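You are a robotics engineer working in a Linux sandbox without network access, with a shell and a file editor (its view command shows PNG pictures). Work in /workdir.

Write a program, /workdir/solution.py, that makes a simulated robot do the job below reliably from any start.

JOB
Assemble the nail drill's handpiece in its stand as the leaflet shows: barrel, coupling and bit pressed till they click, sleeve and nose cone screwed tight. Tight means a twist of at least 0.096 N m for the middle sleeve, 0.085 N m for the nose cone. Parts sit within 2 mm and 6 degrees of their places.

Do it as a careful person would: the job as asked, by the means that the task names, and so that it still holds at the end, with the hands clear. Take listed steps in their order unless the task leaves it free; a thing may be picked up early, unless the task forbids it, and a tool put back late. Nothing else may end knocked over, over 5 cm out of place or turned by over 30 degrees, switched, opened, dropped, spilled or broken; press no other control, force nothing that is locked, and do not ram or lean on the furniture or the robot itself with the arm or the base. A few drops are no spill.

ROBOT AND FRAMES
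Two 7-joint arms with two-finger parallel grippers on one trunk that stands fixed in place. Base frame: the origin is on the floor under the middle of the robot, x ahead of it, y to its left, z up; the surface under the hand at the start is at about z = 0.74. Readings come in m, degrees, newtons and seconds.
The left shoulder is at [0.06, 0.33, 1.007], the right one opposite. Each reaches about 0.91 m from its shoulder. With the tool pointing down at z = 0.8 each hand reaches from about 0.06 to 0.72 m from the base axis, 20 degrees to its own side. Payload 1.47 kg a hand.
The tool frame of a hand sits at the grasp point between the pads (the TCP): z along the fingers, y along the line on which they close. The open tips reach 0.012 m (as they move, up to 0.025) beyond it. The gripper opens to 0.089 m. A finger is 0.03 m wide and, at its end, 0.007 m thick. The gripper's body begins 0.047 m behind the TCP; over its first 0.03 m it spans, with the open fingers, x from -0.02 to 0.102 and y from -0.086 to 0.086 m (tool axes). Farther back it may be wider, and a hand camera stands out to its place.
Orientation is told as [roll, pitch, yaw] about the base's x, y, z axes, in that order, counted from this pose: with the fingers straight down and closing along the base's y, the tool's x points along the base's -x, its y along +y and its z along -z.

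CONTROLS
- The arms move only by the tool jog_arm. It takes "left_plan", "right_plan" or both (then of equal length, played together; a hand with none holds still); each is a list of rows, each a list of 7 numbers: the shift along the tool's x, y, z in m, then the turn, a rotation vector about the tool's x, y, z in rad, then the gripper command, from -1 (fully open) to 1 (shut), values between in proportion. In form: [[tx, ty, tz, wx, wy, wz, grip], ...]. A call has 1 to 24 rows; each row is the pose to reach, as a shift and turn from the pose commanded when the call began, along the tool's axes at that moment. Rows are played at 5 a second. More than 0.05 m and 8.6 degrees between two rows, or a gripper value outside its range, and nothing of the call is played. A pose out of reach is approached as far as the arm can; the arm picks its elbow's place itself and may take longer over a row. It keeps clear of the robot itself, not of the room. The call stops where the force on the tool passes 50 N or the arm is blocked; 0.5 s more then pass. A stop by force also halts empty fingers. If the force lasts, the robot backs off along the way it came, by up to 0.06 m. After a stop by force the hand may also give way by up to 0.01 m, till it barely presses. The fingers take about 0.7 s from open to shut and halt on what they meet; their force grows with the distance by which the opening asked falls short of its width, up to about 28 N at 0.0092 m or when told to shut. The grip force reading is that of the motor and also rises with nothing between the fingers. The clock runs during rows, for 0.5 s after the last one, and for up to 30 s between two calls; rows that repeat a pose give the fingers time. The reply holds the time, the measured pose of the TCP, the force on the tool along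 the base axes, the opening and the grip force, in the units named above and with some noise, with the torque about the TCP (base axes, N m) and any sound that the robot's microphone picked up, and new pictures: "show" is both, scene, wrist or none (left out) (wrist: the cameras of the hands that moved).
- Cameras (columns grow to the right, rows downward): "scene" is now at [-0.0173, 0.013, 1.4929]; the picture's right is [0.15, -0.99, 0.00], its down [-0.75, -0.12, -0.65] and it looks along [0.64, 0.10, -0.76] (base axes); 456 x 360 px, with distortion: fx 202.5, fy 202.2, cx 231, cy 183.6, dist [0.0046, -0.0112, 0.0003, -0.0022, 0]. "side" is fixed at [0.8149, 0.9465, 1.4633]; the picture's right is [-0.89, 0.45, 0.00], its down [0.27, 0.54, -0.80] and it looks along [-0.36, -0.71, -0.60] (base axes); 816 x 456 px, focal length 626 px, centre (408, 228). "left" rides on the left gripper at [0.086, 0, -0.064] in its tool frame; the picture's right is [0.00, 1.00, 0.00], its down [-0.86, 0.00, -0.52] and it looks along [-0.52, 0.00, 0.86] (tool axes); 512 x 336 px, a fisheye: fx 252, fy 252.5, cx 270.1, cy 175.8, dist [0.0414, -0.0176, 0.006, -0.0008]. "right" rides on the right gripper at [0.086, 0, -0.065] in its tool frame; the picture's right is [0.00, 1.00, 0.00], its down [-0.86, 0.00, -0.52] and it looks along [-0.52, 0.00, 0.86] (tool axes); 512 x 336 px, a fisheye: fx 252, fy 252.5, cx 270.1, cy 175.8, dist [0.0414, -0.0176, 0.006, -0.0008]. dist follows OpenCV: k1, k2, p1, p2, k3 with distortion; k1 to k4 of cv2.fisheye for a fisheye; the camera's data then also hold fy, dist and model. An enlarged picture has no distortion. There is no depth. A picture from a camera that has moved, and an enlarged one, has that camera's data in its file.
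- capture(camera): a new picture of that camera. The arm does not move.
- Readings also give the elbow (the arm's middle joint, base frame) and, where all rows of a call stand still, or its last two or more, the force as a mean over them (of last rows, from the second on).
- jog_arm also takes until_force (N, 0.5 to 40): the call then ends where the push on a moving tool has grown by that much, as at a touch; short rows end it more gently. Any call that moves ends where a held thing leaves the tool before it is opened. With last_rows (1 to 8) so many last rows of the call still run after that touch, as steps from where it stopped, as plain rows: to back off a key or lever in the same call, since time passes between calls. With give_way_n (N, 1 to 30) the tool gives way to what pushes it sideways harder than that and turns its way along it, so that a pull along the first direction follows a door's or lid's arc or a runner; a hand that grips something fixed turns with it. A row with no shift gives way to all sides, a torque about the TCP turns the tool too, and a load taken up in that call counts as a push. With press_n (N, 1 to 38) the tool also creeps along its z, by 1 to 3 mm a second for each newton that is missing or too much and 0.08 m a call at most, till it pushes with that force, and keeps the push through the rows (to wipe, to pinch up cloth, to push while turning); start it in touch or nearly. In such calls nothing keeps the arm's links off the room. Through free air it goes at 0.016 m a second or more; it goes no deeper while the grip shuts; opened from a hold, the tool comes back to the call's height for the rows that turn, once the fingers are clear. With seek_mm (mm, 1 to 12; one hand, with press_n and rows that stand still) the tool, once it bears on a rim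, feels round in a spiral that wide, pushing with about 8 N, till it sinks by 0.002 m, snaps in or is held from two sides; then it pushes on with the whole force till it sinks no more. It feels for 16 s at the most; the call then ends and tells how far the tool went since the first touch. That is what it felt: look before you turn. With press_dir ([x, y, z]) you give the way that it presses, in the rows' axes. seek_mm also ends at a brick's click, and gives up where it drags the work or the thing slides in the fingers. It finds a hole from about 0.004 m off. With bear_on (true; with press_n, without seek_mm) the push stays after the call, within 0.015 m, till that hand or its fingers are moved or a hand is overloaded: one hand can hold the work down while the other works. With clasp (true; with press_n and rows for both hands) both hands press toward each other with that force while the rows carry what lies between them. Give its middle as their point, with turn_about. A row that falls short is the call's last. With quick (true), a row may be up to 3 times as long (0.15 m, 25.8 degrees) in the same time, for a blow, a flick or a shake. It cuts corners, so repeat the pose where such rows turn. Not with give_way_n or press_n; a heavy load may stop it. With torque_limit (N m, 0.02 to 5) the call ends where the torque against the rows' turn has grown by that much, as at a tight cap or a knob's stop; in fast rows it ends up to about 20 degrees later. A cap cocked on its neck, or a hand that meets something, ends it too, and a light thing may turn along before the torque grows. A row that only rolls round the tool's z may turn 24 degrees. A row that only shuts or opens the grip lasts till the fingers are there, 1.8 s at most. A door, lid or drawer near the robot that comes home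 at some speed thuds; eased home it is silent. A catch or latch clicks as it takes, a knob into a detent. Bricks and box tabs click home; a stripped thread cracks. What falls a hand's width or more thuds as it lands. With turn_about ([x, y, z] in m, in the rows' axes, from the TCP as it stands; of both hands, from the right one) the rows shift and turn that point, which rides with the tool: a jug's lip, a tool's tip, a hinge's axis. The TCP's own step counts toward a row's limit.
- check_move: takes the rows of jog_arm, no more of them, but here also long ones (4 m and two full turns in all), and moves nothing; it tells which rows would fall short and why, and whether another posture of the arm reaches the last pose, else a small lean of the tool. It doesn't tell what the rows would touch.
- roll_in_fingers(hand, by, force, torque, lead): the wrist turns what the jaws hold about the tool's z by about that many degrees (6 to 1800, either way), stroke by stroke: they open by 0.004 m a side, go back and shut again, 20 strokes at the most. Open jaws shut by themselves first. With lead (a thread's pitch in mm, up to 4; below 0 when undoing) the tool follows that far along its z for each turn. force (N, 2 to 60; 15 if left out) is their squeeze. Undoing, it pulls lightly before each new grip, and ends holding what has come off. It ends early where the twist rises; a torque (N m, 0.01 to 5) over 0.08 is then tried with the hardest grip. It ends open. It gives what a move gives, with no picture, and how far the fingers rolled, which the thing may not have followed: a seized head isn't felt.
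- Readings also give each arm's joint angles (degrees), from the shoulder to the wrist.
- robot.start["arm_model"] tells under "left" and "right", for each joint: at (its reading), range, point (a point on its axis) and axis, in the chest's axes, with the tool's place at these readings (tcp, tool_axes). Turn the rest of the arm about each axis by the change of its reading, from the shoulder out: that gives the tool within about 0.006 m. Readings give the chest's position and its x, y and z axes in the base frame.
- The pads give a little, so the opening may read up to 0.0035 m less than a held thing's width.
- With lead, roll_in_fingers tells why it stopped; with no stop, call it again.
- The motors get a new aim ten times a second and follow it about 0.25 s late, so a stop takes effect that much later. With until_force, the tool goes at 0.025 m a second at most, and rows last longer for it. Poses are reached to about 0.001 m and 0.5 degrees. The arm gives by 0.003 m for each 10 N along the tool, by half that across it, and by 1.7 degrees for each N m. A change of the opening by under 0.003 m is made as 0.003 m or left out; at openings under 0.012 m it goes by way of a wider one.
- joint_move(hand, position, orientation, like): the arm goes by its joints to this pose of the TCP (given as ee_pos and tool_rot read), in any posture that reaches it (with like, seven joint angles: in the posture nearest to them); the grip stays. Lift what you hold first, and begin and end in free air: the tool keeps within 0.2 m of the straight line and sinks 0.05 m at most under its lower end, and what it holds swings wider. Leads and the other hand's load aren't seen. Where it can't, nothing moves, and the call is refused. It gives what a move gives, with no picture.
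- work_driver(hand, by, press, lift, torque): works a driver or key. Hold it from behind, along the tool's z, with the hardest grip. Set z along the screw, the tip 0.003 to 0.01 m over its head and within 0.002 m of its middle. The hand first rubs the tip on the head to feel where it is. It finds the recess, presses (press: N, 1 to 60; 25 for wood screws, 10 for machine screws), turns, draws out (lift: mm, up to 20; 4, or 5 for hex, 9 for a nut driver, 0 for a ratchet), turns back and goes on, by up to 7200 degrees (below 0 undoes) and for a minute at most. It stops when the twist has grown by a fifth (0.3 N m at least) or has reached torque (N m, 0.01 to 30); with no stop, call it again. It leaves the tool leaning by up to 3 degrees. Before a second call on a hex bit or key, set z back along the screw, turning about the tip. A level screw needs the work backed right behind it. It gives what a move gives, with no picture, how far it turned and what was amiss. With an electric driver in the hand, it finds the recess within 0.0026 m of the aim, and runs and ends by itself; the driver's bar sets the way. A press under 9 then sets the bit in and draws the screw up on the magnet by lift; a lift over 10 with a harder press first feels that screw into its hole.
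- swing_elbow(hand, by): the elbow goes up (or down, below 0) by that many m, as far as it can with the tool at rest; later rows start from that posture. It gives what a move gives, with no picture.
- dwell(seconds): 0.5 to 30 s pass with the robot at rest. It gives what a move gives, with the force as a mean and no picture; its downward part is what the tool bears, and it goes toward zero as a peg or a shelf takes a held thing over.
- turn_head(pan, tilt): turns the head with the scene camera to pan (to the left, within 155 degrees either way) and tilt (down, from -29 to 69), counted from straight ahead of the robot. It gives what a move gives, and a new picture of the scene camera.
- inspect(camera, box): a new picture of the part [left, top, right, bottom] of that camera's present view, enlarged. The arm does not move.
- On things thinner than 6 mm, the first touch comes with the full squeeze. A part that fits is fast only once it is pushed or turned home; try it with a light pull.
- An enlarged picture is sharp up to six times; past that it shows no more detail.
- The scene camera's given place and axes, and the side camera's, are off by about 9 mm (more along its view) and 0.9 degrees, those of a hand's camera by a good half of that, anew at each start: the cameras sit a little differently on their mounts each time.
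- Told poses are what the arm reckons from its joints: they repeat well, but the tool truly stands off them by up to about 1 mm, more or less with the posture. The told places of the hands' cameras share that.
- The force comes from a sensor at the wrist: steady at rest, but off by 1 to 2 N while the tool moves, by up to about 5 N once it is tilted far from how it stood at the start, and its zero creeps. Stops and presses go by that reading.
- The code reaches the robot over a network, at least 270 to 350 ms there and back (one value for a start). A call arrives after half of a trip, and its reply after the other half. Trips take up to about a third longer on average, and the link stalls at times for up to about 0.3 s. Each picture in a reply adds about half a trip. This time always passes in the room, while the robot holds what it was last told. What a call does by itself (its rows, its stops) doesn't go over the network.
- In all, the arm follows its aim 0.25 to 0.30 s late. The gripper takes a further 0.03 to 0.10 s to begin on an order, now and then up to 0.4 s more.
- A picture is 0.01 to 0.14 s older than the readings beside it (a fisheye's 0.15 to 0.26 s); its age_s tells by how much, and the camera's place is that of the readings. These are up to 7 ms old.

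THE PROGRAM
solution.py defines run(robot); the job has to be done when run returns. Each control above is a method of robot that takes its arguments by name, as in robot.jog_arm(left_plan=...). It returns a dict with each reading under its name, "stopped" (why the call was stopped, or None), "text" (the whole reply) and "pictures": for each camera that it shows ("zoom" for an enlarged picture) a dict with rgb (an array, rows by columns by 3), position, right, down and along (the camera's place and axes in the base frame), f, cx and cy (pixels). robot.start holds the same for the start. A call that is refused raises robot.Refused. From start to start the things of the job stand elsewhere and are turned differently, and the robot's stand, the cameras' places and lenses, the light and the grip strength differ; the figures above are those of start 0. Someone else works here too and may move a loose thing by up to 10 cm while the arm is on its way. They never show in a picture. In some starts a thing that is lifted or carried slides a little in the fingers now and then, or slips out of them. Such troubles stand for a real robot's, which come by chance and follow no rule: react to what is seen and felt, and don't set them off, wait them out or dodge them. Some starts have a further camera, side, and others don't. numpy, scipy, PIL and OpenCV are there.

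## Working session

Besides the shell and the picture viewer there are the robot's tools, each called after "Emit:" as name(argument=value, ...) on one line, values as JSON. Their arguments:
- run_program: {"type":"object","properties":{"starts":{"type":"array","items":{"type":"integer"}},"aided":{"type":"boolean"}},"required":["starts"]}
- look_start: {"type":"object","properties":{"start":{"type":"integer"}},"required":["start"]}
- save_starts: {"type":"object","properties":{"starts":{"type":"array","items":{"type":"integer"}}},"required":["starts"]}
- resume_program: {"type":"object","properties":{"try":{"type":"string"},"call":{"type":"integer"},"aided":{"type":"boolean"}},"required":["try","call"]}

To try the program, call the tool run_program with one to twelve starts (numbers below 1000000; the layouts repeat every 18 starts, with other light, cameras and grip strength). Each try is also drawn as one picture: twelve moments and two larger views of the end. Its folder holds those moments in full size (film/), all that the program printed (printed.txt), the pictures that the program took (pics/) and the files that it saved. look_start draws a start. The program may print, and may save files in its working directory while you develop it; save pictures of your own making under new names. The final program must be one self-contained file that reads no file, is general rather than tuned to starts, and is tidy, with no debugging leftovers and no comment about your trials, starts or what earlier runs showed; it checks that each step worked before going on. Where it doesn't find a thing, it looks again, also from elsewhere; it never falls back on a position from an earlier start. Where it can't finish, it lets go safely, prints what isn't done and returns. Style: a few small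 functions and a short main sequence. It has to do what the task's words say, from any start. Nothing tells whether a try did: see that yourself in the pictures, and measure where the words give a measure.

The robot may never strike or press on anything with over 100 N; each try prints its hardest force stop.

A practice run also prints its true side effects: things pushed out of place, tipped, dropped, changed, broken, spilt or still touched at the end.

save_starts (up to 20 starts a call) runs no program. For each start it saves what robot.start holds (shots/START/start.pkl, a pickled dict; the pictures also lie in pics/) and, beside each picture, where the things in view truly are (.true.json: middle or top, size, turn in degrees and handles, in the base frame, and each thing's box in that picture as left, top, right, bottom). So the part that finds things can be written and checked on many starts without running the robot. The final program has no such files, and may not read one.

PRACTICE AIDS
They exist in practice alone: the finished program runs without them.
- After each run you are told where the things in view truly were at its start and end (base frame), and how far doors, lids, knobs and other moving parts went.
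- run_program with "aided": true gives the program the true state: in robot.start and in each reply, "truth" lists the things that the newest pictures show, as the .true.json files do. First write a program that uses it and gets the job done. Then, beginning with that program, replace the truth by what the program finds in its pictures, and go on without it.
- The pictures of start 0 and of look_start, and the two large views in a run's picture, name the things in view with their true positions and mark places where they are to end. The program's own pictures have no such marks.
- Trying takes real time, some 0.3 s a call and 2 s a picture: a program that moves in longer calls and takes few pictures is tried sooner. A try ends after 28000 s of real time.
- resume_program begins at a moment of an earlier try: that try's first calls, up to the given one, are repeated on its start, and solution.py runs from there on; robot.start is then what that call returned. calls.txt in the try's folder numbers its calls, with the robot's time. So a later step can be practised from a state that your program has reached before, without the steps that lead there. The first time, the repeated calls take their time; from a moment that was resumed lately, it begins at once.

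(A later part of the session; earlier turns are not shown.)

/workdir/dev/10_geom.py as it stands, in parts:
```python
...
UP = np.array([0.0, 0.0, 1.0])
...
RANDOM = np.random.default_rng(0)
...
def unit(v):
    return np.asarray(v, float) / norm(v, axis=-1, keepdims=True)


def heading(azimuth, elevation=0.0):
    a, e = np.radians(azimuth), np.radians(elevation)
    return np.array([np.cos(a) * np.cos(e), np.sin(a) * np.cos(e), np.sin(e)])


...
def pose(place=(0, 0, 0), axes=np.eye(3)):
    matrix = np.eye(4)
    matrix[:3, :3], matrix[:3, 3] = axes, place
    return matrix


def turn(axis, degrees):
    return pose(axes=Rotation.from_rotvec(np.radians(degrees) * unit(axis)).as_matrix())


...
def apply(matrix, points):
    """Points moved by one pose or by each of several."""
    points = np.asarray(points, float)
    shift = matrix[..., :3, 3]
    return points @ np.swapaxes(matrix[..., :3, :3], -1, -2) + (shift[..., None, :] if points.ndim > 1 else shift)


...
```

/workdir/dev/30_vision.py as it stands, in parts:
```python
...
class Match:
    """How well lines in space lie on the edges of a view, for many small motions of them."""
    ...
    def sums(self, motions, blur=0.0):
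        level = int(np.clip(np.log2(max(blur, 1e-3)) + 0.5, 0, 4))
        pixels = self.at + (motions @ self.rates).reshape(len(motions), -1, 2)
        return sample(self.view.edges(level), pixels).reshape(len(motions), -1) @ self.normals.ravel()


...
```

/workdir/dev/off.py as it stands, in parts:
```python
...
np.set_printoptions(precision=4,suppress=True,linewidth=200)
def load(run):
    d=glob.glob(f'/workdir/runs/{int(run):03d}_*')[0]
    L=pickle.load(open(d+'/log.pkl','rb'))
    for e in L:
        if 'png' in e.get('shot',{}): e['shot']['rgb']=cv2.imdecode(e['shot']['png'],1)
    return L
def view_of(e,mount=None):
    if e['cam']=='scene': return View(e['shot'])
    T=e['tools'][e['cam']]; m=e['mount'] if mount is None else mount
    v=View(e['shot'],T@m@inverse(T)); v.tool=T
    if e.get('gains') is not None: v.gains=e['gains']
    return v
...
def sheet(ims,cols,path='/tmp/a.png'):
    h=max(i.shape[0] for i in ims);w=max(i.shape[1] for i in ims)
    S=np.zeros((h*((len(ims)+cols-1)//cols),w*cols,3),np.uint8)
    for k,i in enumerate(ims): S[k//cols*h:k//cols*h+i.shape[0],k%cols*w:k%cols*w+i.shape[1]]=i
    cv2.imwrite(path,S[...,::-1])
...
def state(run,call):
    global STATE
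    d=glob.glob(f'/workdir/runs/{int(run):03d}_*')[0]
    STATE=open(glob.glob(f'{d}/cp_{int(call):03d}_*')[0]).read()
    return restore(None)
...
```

Emit:
run_program(starts=[18,20,21,22,23,24], aided=true)

```text
start 18: the program ran to its end; ended at 195 s after 104 calls; force stops 0; side effects: none; picture: runs/014_start18/film.png
truly, at the start (base frame, m): handpiece stand middle [0.652, 0.15, 0.772], turned -90.0 degrees; drill motor middle [0.617, 0.354, 0.783], turned -39.0 degrees; ball bearing middle [0.692, 0.05, 0.76], turned -90.0 degrees; chuck spindle middle [0.692, -0.015, 0.777], turned -90.0 degrees; lock ring middle [0.735, -0.118, 0.758], turned -78.0 degrees; handpiece barrel middle [0.698, 0.413, 0.762], turned -119.0 degrees; shaft coupling middle [0.735, 0.124, 0.755], turned -99.0 degrees; middle sleeve middle [0.75, 0.228, 0.761], turned -5.0 degrees; nose cone middle [0.699, -0.158, 0.752], turned 168.0 degrees; carbide barrel bit middle [0.606, -0.05, 0.769], turned -90.0 degrees; handpiece lesson board middle [0.642, 0.15, 0.755], turned -90.0 degrees; pink t-shirt middle [0.749, -0.267, 0.784], its own corners (two of the hem, then the upper outer ends) [[0.655, -0.275, 0.743], [0.759, -0.249, 0.742], [0.668, -0.396, 0.752], [0.68, -0.208, 0.741]], the middle of its top edge [0.859, -0.299, 0.745], 12% lying open
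truly, at the end (base frame, m): handpiece stand middle [0.652, 0.15, 0.772], turned -90.0 degrees; drill motor middle [0.617, 0.354, 0.783], turned -39.0 degrees; ball bearing middle [0.692, 0.05, 0.76], turned -90.0 degrees; chuck spindle middle [0.692, -0.015, 0.777], turned -90.0 degrees; lock ring middle [0.735, -0.118, 0.758], turned -78.0 degrees; handpiece barrel middle [0.698, 0.413, 0.762], turned -119.0 degrees; shaft coupling middle [0.735, 0.124, 0.755], turned -99.0 degrees; middle sleeve middle [0.75, 0.228, 0.761], turned -5.0 degrees; nose cone middle [0.699, -0.158, 0.752], turned 168.0 degrees; carbide barrel bit middle [0.606, -0.05, 0.769], turned -90.0 degrees

start 20: the program ran to its end; ended at 205 s after 101 calls; force stops 0; side effects: none; picture: runs/014_start20/film.png
truly, at the start (base frame, m): handpiece stand middle [0.602, 0.0, 0.772], turned -90.0 degrees; drill motor middle [0.619, 0.225, 0.783], turned -112.0 degrees; ball bearing middle [0.642, -0.1, 0.76], turned -90.0 degrees; chuck spindle middle [0.642, -0.165, 0.777], turned -90.0 degrees; lock ring middle [0.508, -0.165, 0.758], turned 18.0 degrees; handpiece barrel middle [0.631, 0.323, 0.753], turned -16.0 degrees; shaft coupling middle [0.705, 0.022, 0.749], turned 15.0 degrees; middle sleeve middle [0.71, 0.077, 0.753], turned 11.0 degrees; nose cone middle [0.51, -0.017, 0.763], turned 140.0 degrees; carbide barrel bit middle [0.556, -0.2, 0.769], turned -90.0 degrees; handpiece lesson board middle [0.592, 0.0, 0.755], turned -90.0 degrees; leaflet middle [0.84, 0.092, 0.873], turned -90.0 degrees; pink t-shirt middle [0.699, -0.417, 0.784], its own corners (two of the hem, then the upper outer ends) [[0.605, -0.425, 0.743], [0.709, -0.399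, 0.742], [0.618, -0.546, 0.752], [0.63, -0.358, 0.741]], the middle of its top edge [0.809, -0.449, 0.745], 12% lying open
truly, at the end (base frame, m): handpiece stand middle [0.602, 0.0, 0.772], turned -90.0 degrees; drill motor middle [0.619, 0.225, 0.783], turned -112.0 degrees; ball bearing middle [0.642, -0.1, 0.76], turned -90.0 degrees; chuck spindle middle [0.642, -0.165, 0.777], turned -90.0 degrees; lock ring middle [0.508, -0.165, 0.758], turned 18.0 degrees; handpiece barrel middle [0.631, 0.323, 0.753], turned -16.0 degrees; shaft coupling middle [0.705, 0.022, 0.749], turned 15.0 degrees; middle sleeve middle [0.71, 0.077, 0.753], turned 11.0 degrees; nose cone middle [0.51, -0.017, 0.763], turned 140.0 degrees; carbide barrel bit middle [0.556, -0.2, 0.769], turned -90.0 degrees; pink t-shirt middle [0.699, -0.417, 0.784], its own corners (two of the hem, then the upper outer ends) [[0.605, -0.425, 0.743], [0.709, -0.399, 0.742], [0.618, -0.546, 0.752], [0.63, -0.358, 0.741]], the middle of its top edge [0.809, -0.449, 0.745], 12% lying open

start 21: the program ran to its end; ended at 183 s after 95 calls; force stops 0; side effects: none; picture: runs/014_start21/film.png
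truly, at the start (base frame, m): handpiece stand middle [0.596, 0.09, 0.772], turned -17.0 degrees; drill motor middle [0.667, 0.329, 0.783], turned 143.0 degrees; ball bearing middle [0.642, -0.05, 0.76], turned -90.0 degrees; chuck spindle middle [0.642, -0.115, 0.777], turned -90.0 degrees; lock ring middle [0.583, -0.238, 0.754], turned 37.0 degrees; handpiece barrel middle [0.544, 0.398, 0.753], turned 150.0 degrees; shaft coupling middle [0.601, 0.273, 0.755], turned 90.0 degrees; middle sleeve middle [0.737, 0.113, 0.753], turned 14.0 degrees; nose cone middle [0.674, -0.182, 0.763], turned 34.0 degrees; carbide barrel bit middle [0.556, -0.15, 0.769], turned -90.0 degrees; handpiece lesson board middle [0.592, 0.05, 0.755], turned -90.0 degrees; pink t-shirt middle [0.699, -0.367, 0.784], its own corners (two of the hem, then the upper outer ends) [[0.605, -0.375, 0.743], [0.709, -0.349, 0.742], [0.618, -0.496, 0.752], [0.63, -0.308, 0.741]], the middle of its top edge [0.809, -0.399, 0.745], 12% lying open
truly, at the end (base frame, m): handpiece stand middle [0.596, 0.09, 0.772], turned -17.0 degrees; drill motor middle [0.667, 0.329, 0.783], turned 143.0 degrees; ball bearing middle [0.642, -0.05, 0.76], turned -90.0 degrees; chuck spindle middle [0.642, -0.115, 0.777], turned -90.0 degrees; lock ring middle [0.583, -0.238, 0.754], turned 37.0 degrees; handpiece barrel middle [0.544, 0.398, 0.753], turned 150.0 degrees; shaft coupling middle [0.601, 0.273, 0.755], turned 90.0 degrees; middle sleeve middle [0.737, 0.113, 0.753], turned 14.0 degrees; nose cone middle [0.674, -0.182, 0.763], turned 34.0 degrees; carbide barrel bit middle [0.556, -0.15, 0.769], turned -90.0 degrees; pink t-shirt middle [0.699, -0.367, 0.784], its own corners (two of the hem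, then the upper outer ends) [[0.605, -0.375, 0.743], [0.709, -0.349, 0.742], [0.618, -0.496, 0.752], [0.63, -0.308, 0.741]], the middle of its top edge [0.809, -0.399, 0.745], 12% lying open

start 22: the program ran to its end; ended at 209 s after 104 calls; force stops 0; side effects: none; picture: runs/014_start22/film.png
truly, at the start (base frame, m): handpiece stand middle [0.63, -0.005, 0.772], turned -14.0 degrees; drill motor middle [0.673, 0.331, 0.774], turned 31.0 degrees; ball bearing middle [0.642, -0.1, 0.76], turned -90.0 degrees; chuck spindle middle [0.642, -0.165, 0.777], turned -90.0 degrees; lock ring middle [0.62, -0.29, 0.754], turned 91.0 degrees; handpiece barrel middle [0.668, 0.277, 0.762], turned -139.0 degrees; shaft coupling middle [0.706, 0.19, 0.746], turned -162.0 degrees; middle sleeve middle [0.601, 0.224, 0.762], turned 150.0 degrees; nose cone middle [0.505, 0.035, 0.763], turned -122.0 degrees; handpiece lesson board middle [0.592, 0.0, 0.755], turned -90.0 degrees; pink t-shirt middle [0.699, -0.417, 0.784], its own corners (two of the hem, then the upper outer ends) [[0.605, -0.425, 0.743], [0.709, -0.399, 0.742], [0.618, -0.546, 0.752], [0.63, -0.358, 0.741]], the middle of its top edge [0.809, -0.449, 0.745], 12% lying open
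truly, at the end (base frame, m): handpiece stand middle [0.63, -0.005, 0.772], turned -14.0 degrees; drill motor middle [0.673, 0.331, 0.774], turned 31.0 degrees; ball bearing middle [0.642, -0.1, 0.76], turned -90.0 degrees; chuck spindle middle [0.642, -0.165, 0.777], turned -90.0 degrees; lock ring middle [0.62, -0.29, 0.754], turned 91.0 degrees; handpiece barrel middle [0.668, 0.277, 0.762], turned -139.0 degrees; shaft coupling middle [0.706, 0.19, 0.746], turned -162.0 degrees; middle sleeve middle [0.601, 0.224, 0.762], turned 150.0 degrees; nose cone middle [0.505, 0.035, 0.763], turned -122.0 degrees; carbide barrel bit middle [0.556, -0.2, 0.769], turned -90.0 degrees; pink t-shirt middle [0.699, -0.417, 0.784], its own corners (two of the hem, then the upper outer ends) [[0.605, -0.425, 0.743], [0.709, -0.399, 0.742], [0.618, -0.546, 0.752], [0.63, -0.358, 0.741]], the middle of its top edge [0.809, -0.449, 0.745], 12% lying open

start 23: the program ran to its end; ended at 207 s after 101 calls; force stops 0; side effects: none; picture: runs/014_start23/film.png
truly, at the start (base frame, m): handpiece stand middle [0.618, 0.033, 0.772], turned 17.0 degrees; drill motor middle [0.548, 0.19, 0.783], turned 145.0 degrees; ball bearing middle [0.643, -0.099, 0.76], turned -89.0 degrees; chuck spindle middle [0.643, -0.164, 0.777], turned -90.0 degrees; lock ring middle [0.639, -0.276, 0.758], turned 98.0 degrees; handpiece barrel middle [0.79, 0.264, 0.753], turned -10.0 degrees; shaft coupling middle [0.588, -0.075, 0.755], turned 174.0 degrees; middle sleeve middle [0.679, 0.172, 0.763], turned -73.0 degrees; nose cone middle [0.572, -0.169, 0.763], turned 165.0 degrees; carbide barrel bit middle [0.559, -0.199, 0.769], turned -89.0 degrees; handpiece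 lesson board middle [0.592, 0.001, 0.755], turned -90.0 degrees
truly, at the end (base frame, m): handpiece stand middle [0.618, 0.033, 0.772], turned 17.0 degrees; drill motor middle [0.548, 0.19, 0.783], turned 145.0 degrees; ball bearing middle [0.643, -0.099, 0.76], turned -89.0 degrees; chuck spindle middle [0.643, -0.164, 0.777], turned -90.0 degrees; lock ring middle [0.639, -0.276, 0.758], turned 98.0 degrees; handpiece barrel middle [0.79, 0.264, 0.753], turned -10.0 degrees; shaft coupling middle [0.588, -0.075, 0.755], turned 174.0 degrees; middle sleeve middle [0.679, 0.172, 0.763], turned -73.0 degrees; nose cone middle [0.572, -0.169, 0.763], turned 165.0 degrees; carbide barrel bit middle [0.559, -0.199, 0.769], turned -89.0 degrees; pink t-shirt middle [0.699, -0.417, 0.784], its own corners (two of the hem, then the upper outer ends) [[0.605, -0.425, 0.743], [0.709, -0.399, 0.742], [0.618, -0.546, 0.752], [0.63, -0.358, 0.741]], the middle of its top edge [0.809, -0.449, 0.745], 12% lying open

start 24: the program ran to its end; ended at 190 s after 103 calls; force stops 0; side effects: none; picture: runs/014_start24/film.png
truly, at the start (base frame, m): handpiece stand middle [0.602, 0.1, 0.772], turned -90.0 degrees; drill motor middle [0.685, 0.341, 0.783], turned -26.0 degrees; ball bearing middle [0.642, 0.0, 0.76], turned -90.0 degrees; chuck spindle middle [0.642, -0.065, 0.777], turned -90.0 degrees; lock ring middle [0.509, 0.005, 0.758], turned -91.0 degrees; handpiece barrel middle [0.597, 0.369, 0.762], turned 13.0 degrees; shaft coupling middle [0.715, 0.08, 0.746], turned 26.0 degrees; middle sleeve middle [0.716, 0.167, 0.754], turned 14.0 degrees; nose cone middle [0.726, -0.145, 0.751], turned -40.0 degrees; carbide barrel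 bit middle [0.556, -0.1, 0.769], turned -90.0 degrees; handpiece lesson board middle [0.592, 0.1, 0.755], turned -90.0 degrees
truly, at the end (base frame, m): handpiece stand middle [0.602, 0.1, 0.772], turned -90.0 degrees; drill motor middle [0.685, 0.341, 0.783], turned -26.0 degrees; ball bearing middle [0.642, 0.0, 0.76], turned -90.0 degrees; chuck spindle middle [0.642, -0.065, 0.777], turned -90.0 degrees; lock ring middle [0.509, 0.005, 0.758], turned -91.0 degrees; handpiece barrel middle [0.597, 0.369, 0.762], turned 13.0 degrees; shaft coupling middle [0.715, 0.08, 0.746], turned 26.0 degrees; middle sleeve middle [0.716, 0.167, 0.754], turned 14.0 degrees; nose cone middle [0.726, -0.145, 0.751], turned -40.0 degrees; carbide barrel bit middle [0.556, -0.1, 0.769], turned -90.0 degrees; pink t-shirt middle [0.699, -0.317, 0.784], its own corners (two of the hem, then the upper outer ends) [[0.605, -0.325, 0.743], [0.709, -0.299, 0.742], [0.618, -0.446, 0.752], [0.63, -0.258, 0.741]], the middle of its top edge [0.809, -0.349, 0.745], 12% lying open
```

```bash
cd /workdir; for R in $(ls -d runs/*|tail -6); do echo $R; grep -A1 "pose\|trouble\|Error" $R/out.txt | grep -v "^--" | paste - - | awk '{print}' | cut -c1-150 | sed 's/ yaw.*tilt/ tilt/'| awk -F'truth' '{print $1, substr($2,1,10)}' | awk '$8<0.42 || /rouble|Error/'; done
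```

```text
runs/014_start18
  pose [-1.7529, 1.5777, 0.0669] [0.0058, 0.0032, 1.0] 0.3884	     motor [0.
runs/014_start20
  pose [7.2578, 8.8709, -2.8396] [0.2065, 0.2262, -0.9519] 0.3156	     motor [0.
  pose [-0.7445, 1.0247, 0.8725] [0.0111, -0.0122, 0.9999] 0.418	     spindle [
runs/014_start21
runs/014_start22
runs/014_start23
runs/014_start24
```

```bash
cd /workdir; python3 - <<'E'
s=open('/workdir/dev/off.py').read()
s=s.replace("    d=glob.glob(f'/workdir/runs/{int(run):03d}_*')[0]\n","    d=rundir(run)\n")
s=s.replace("def load(run):","def rundir(run):\n    r,_,st=str(run).partition('.')\n    return glob.glob(f'/workdir/runs/{int(r):03d}_start{st or \"*\"}')[0]\ndef load(run):")
s=s.replace("{int(call):03d}_*","{call if isinstance(call,str) else \"%03d_\"%call}*")
open('/workdir/dev/off.py','w').write(s)
E
cat > /tmp/t.py <<'E'
exec(open('/workdir/dev/off.py').read())
ims=[]
for r,ks in (('14.18',(1,5)),('14.20',(2,4)),('14.24',(1,6))):
    L=load(r); S=[e for e in L if e['tag']=='survey']
    ims+=[cv2.resize(S[k]['shot']['rgb'],(420,420),interpolation=cv2.INTER_AREA) for k in ks]
ims=ims[0::2]+ims[1::2]+[cv2.resize(load(r)[0]['shot']['rgb'],(420,332),interpolation=cv2.INTER_AREA) for r in ('14.18','14.20','14.23')]
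sheet(ims,3)
E
rm -f /tmp/a.png; python3 /tmp/t.py
```

```text
(no output)
```

View /tmp/a.png

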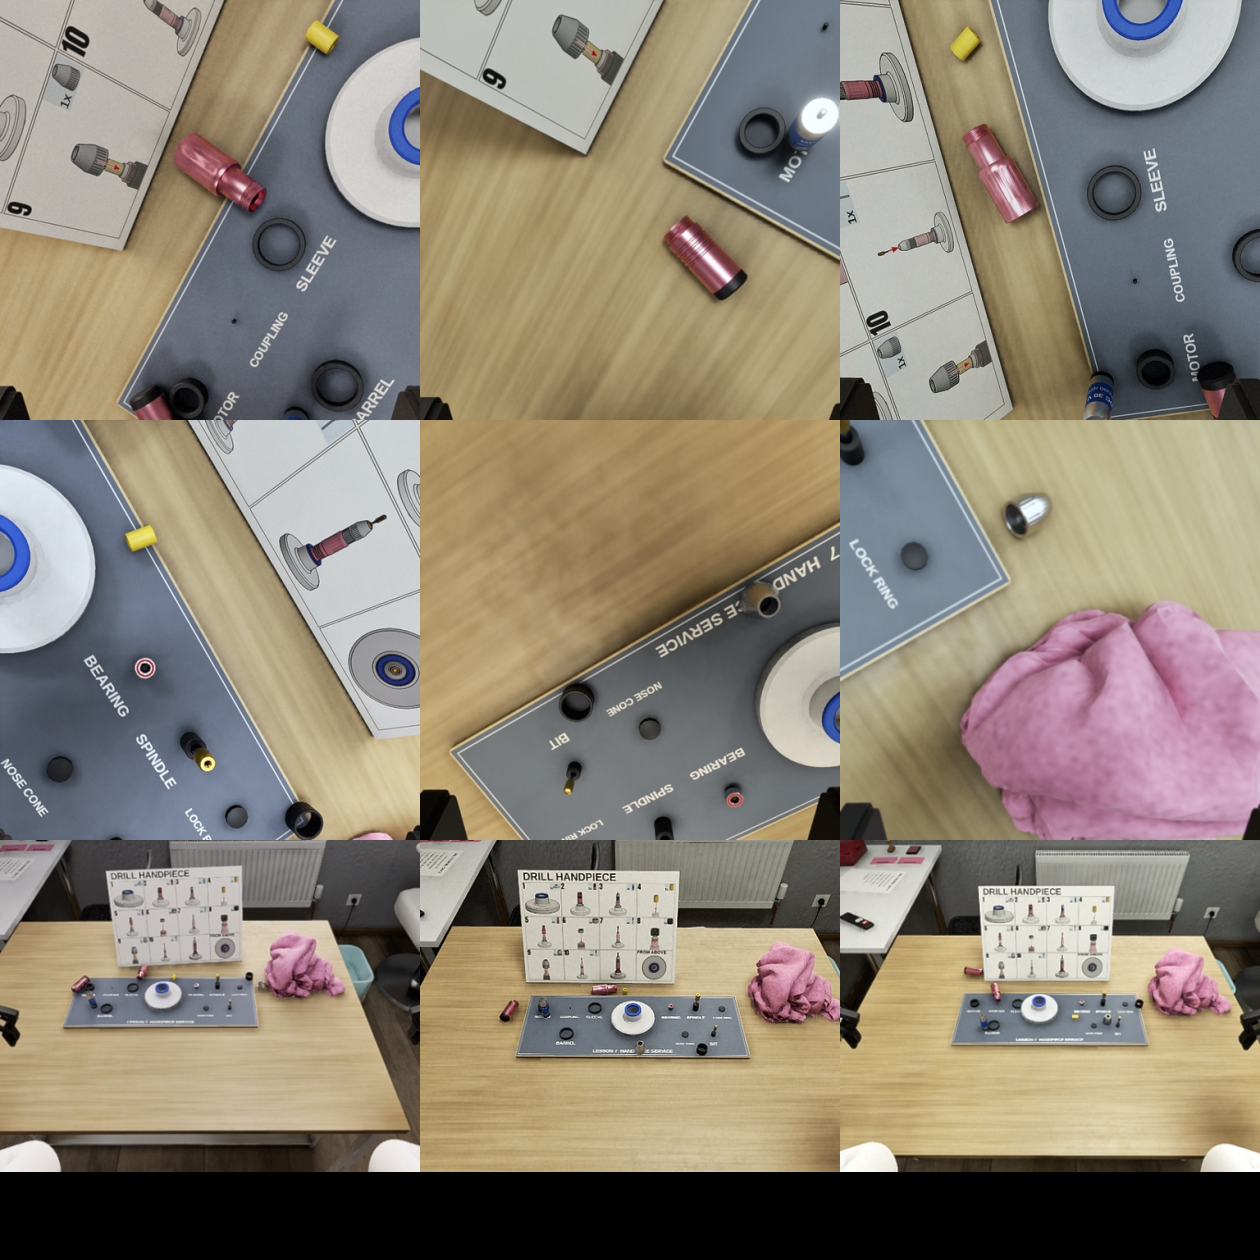

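```bash
cd /workdir; cat > /tmp/t.py <<'E'
exec(open('/workdir/dev/off.py').read())
from scipy.optimize import minimize
# leaflet geometry from survey + scene views
def outl(p):
    x,y,yaw,z0,lean,hw,sl=p
    W=pose([x,y,z0])@turn(UP,yaw)@turn([0,1,0],lean)
    c=np.array([[0,-hw,0],[0,hw,0],[0,hw,sl],[0,-hw,sl],[0,-hw,0]]); t=np.linspace(0.02,0.98,150)[:,None]
    P=np.vstack([a+t*(b-a) for a,b in zip(c,c[1:])]); D=np.vstack([np.tile(unit(b-a),(150,1)) for a,b in zip(c,c[1:])])
    return apply(W,P),D@W[:3,:3].T
for r in ('14.18','14.20','14.24','14.22'):
    L=load(r); V=[view_of(e) for e in L if e['tag'] in('survey','calib') ][5:]
    V=[view_of(e) for e in L if e['tag'] in('survey',) ]+[view_of(e) for e in L if e['tag']=='calib' and e['mount'] is not None][3:5]
    T=L[-1]['truth']; lf=[e['truth'].get('leaflet') for e in L if 'leaflet' in e['truth']][-1]; print(lf['centre'],lf['yaw'],lf['size'],T['handpiece lesson board']['centre'])
    yaw=lf['yaw']+90; c=np.array(lf['centre'])-0.096*heading(yaw)
    m=np.array([c[0],c[1],yaw,0.745,27,0.21,0.29]); S=np.diag([.004,.002,.5,.005,3,.001,.005])**2
    for it in range(14):
        G=RANDOM.multivariate_normal(m,S,150); b=max(0.3,12*0.7**it)
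        def sc(g):
            P,D=outl(g); return sum(Match(v,P,D,P[0]).sums(np.zeros((1,6)),b)[0] for v in V)
        s=np.array([sc(g) for g in G]); E=G[np.argsort(-s)[:15]]; m=E.mean(0); S=0.75*np.cov(E.T)+0.25*S
    print(m,s.max(),(m[:2]-lf['centre'][:2]))
E
time python3 /tmp/t.py; python3 - <<'E'
import pickle
for n in range(0,18,3):
    p=pickle.load(open(f'/workdir/shots/{n}/start.pkl','rb'))['pictures']['scene']; print({k:v for k,v in p.items() if k in('f','cx','cy','position','dist')},p['rgb'].shape)
E
```

```text
[0.906, 0.113, 0.873] -86.0 [0.42, 0.193, 0.265] [0.642, 0.15, 0.755]
[ 0.8127  0.1042  4.1154  0.7388 29.0213  0.2123  0.2961] 374.93597 [-0.0933 -0.0088]
[0.84, 0.092, 0.873] -90.0 [0.42, 0.193, 0.265] [0.592, 0.0, 0.755]
[ 0.7442  0.0919 -0.1505  0.7442 29.2095  0.2098  0.2769] 347.70874 [-0.0958 -0.0001]
[0.853, 0.142, 0.873] -93.0 [0.42, 0.193, 0.265] [0.592, 0.1, 0.755]
[ 0.7589  0.1526 -2.6444  0.7396 29.8845  0.2096  0.2848] 328.24106 [-0.0941  0.0106]
[0.864, -0.055, 0.873] -94.0 [0.42, 0.193, 0.265] [0.592, 0.0, 0.755]
[ 0.7704 -0.0488 -3.5196  0.74   26.5919  0.2112  0.2733] 357.05786 [-0.0936  0.0062]
{'position': array([-0.0173,  0.013 ,  1.4929]), 'f': 202.5, 'cx': 231.0, 'cy': 183.6, 'dist': array([ 0.0046, -0.0112,  0.0003, -0.0022,  0.    ])} (360, 456, 3)
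{'position': array([-0.0179,  0.0156,  1.4927]), 'f': 216.1, 'cx': 231.0, 'cy': 183.6, 'dist': array([ 0.0046, -0.0112,  0.0003, -0.0022,  0.    ])} (360, 456, 3)
{'position': array([-0.0172,  0.0127,  1.493 ]), 'f': 231.1, 'cx': 231.0, 'cy': 183.6, 'dist': array([ 0.0046, -0.0112,  0.0003, -0.0022,  0.    ])} (360, 456, 3)
{'position': array([-0.0174,  0.0096,  1.4922]), 'f': 238.2, 'cx': 231.0, 'cy': 183.6, 'dist': array([ 0.0046, -0.0112,  0.0003, -0.0022,  0.    ])} (360, 456, 3)
{'position': array([-8.6000e-03,  5.0000e-04,  1.5054e+00]), 'f': 214.8, 'cx': 231.0, 'cy': 183.6, 'dist': array([ 0.0046, -0.0112,  0.0003, -0.0022,  0.    ])} (360, 456, 3)
{'position': array([-0.0069,  0.0099,  1.5097]), 'f': 228.7, 'cx': 231.0, 'cy': 183.6, 'dist': array([ 0.0046, -0.0112,  0.0003, -0.0022,  0.    ])} (360, 456, 3)
real	0m30.145s
user	0m30.197s
sys	0m0.084s
```

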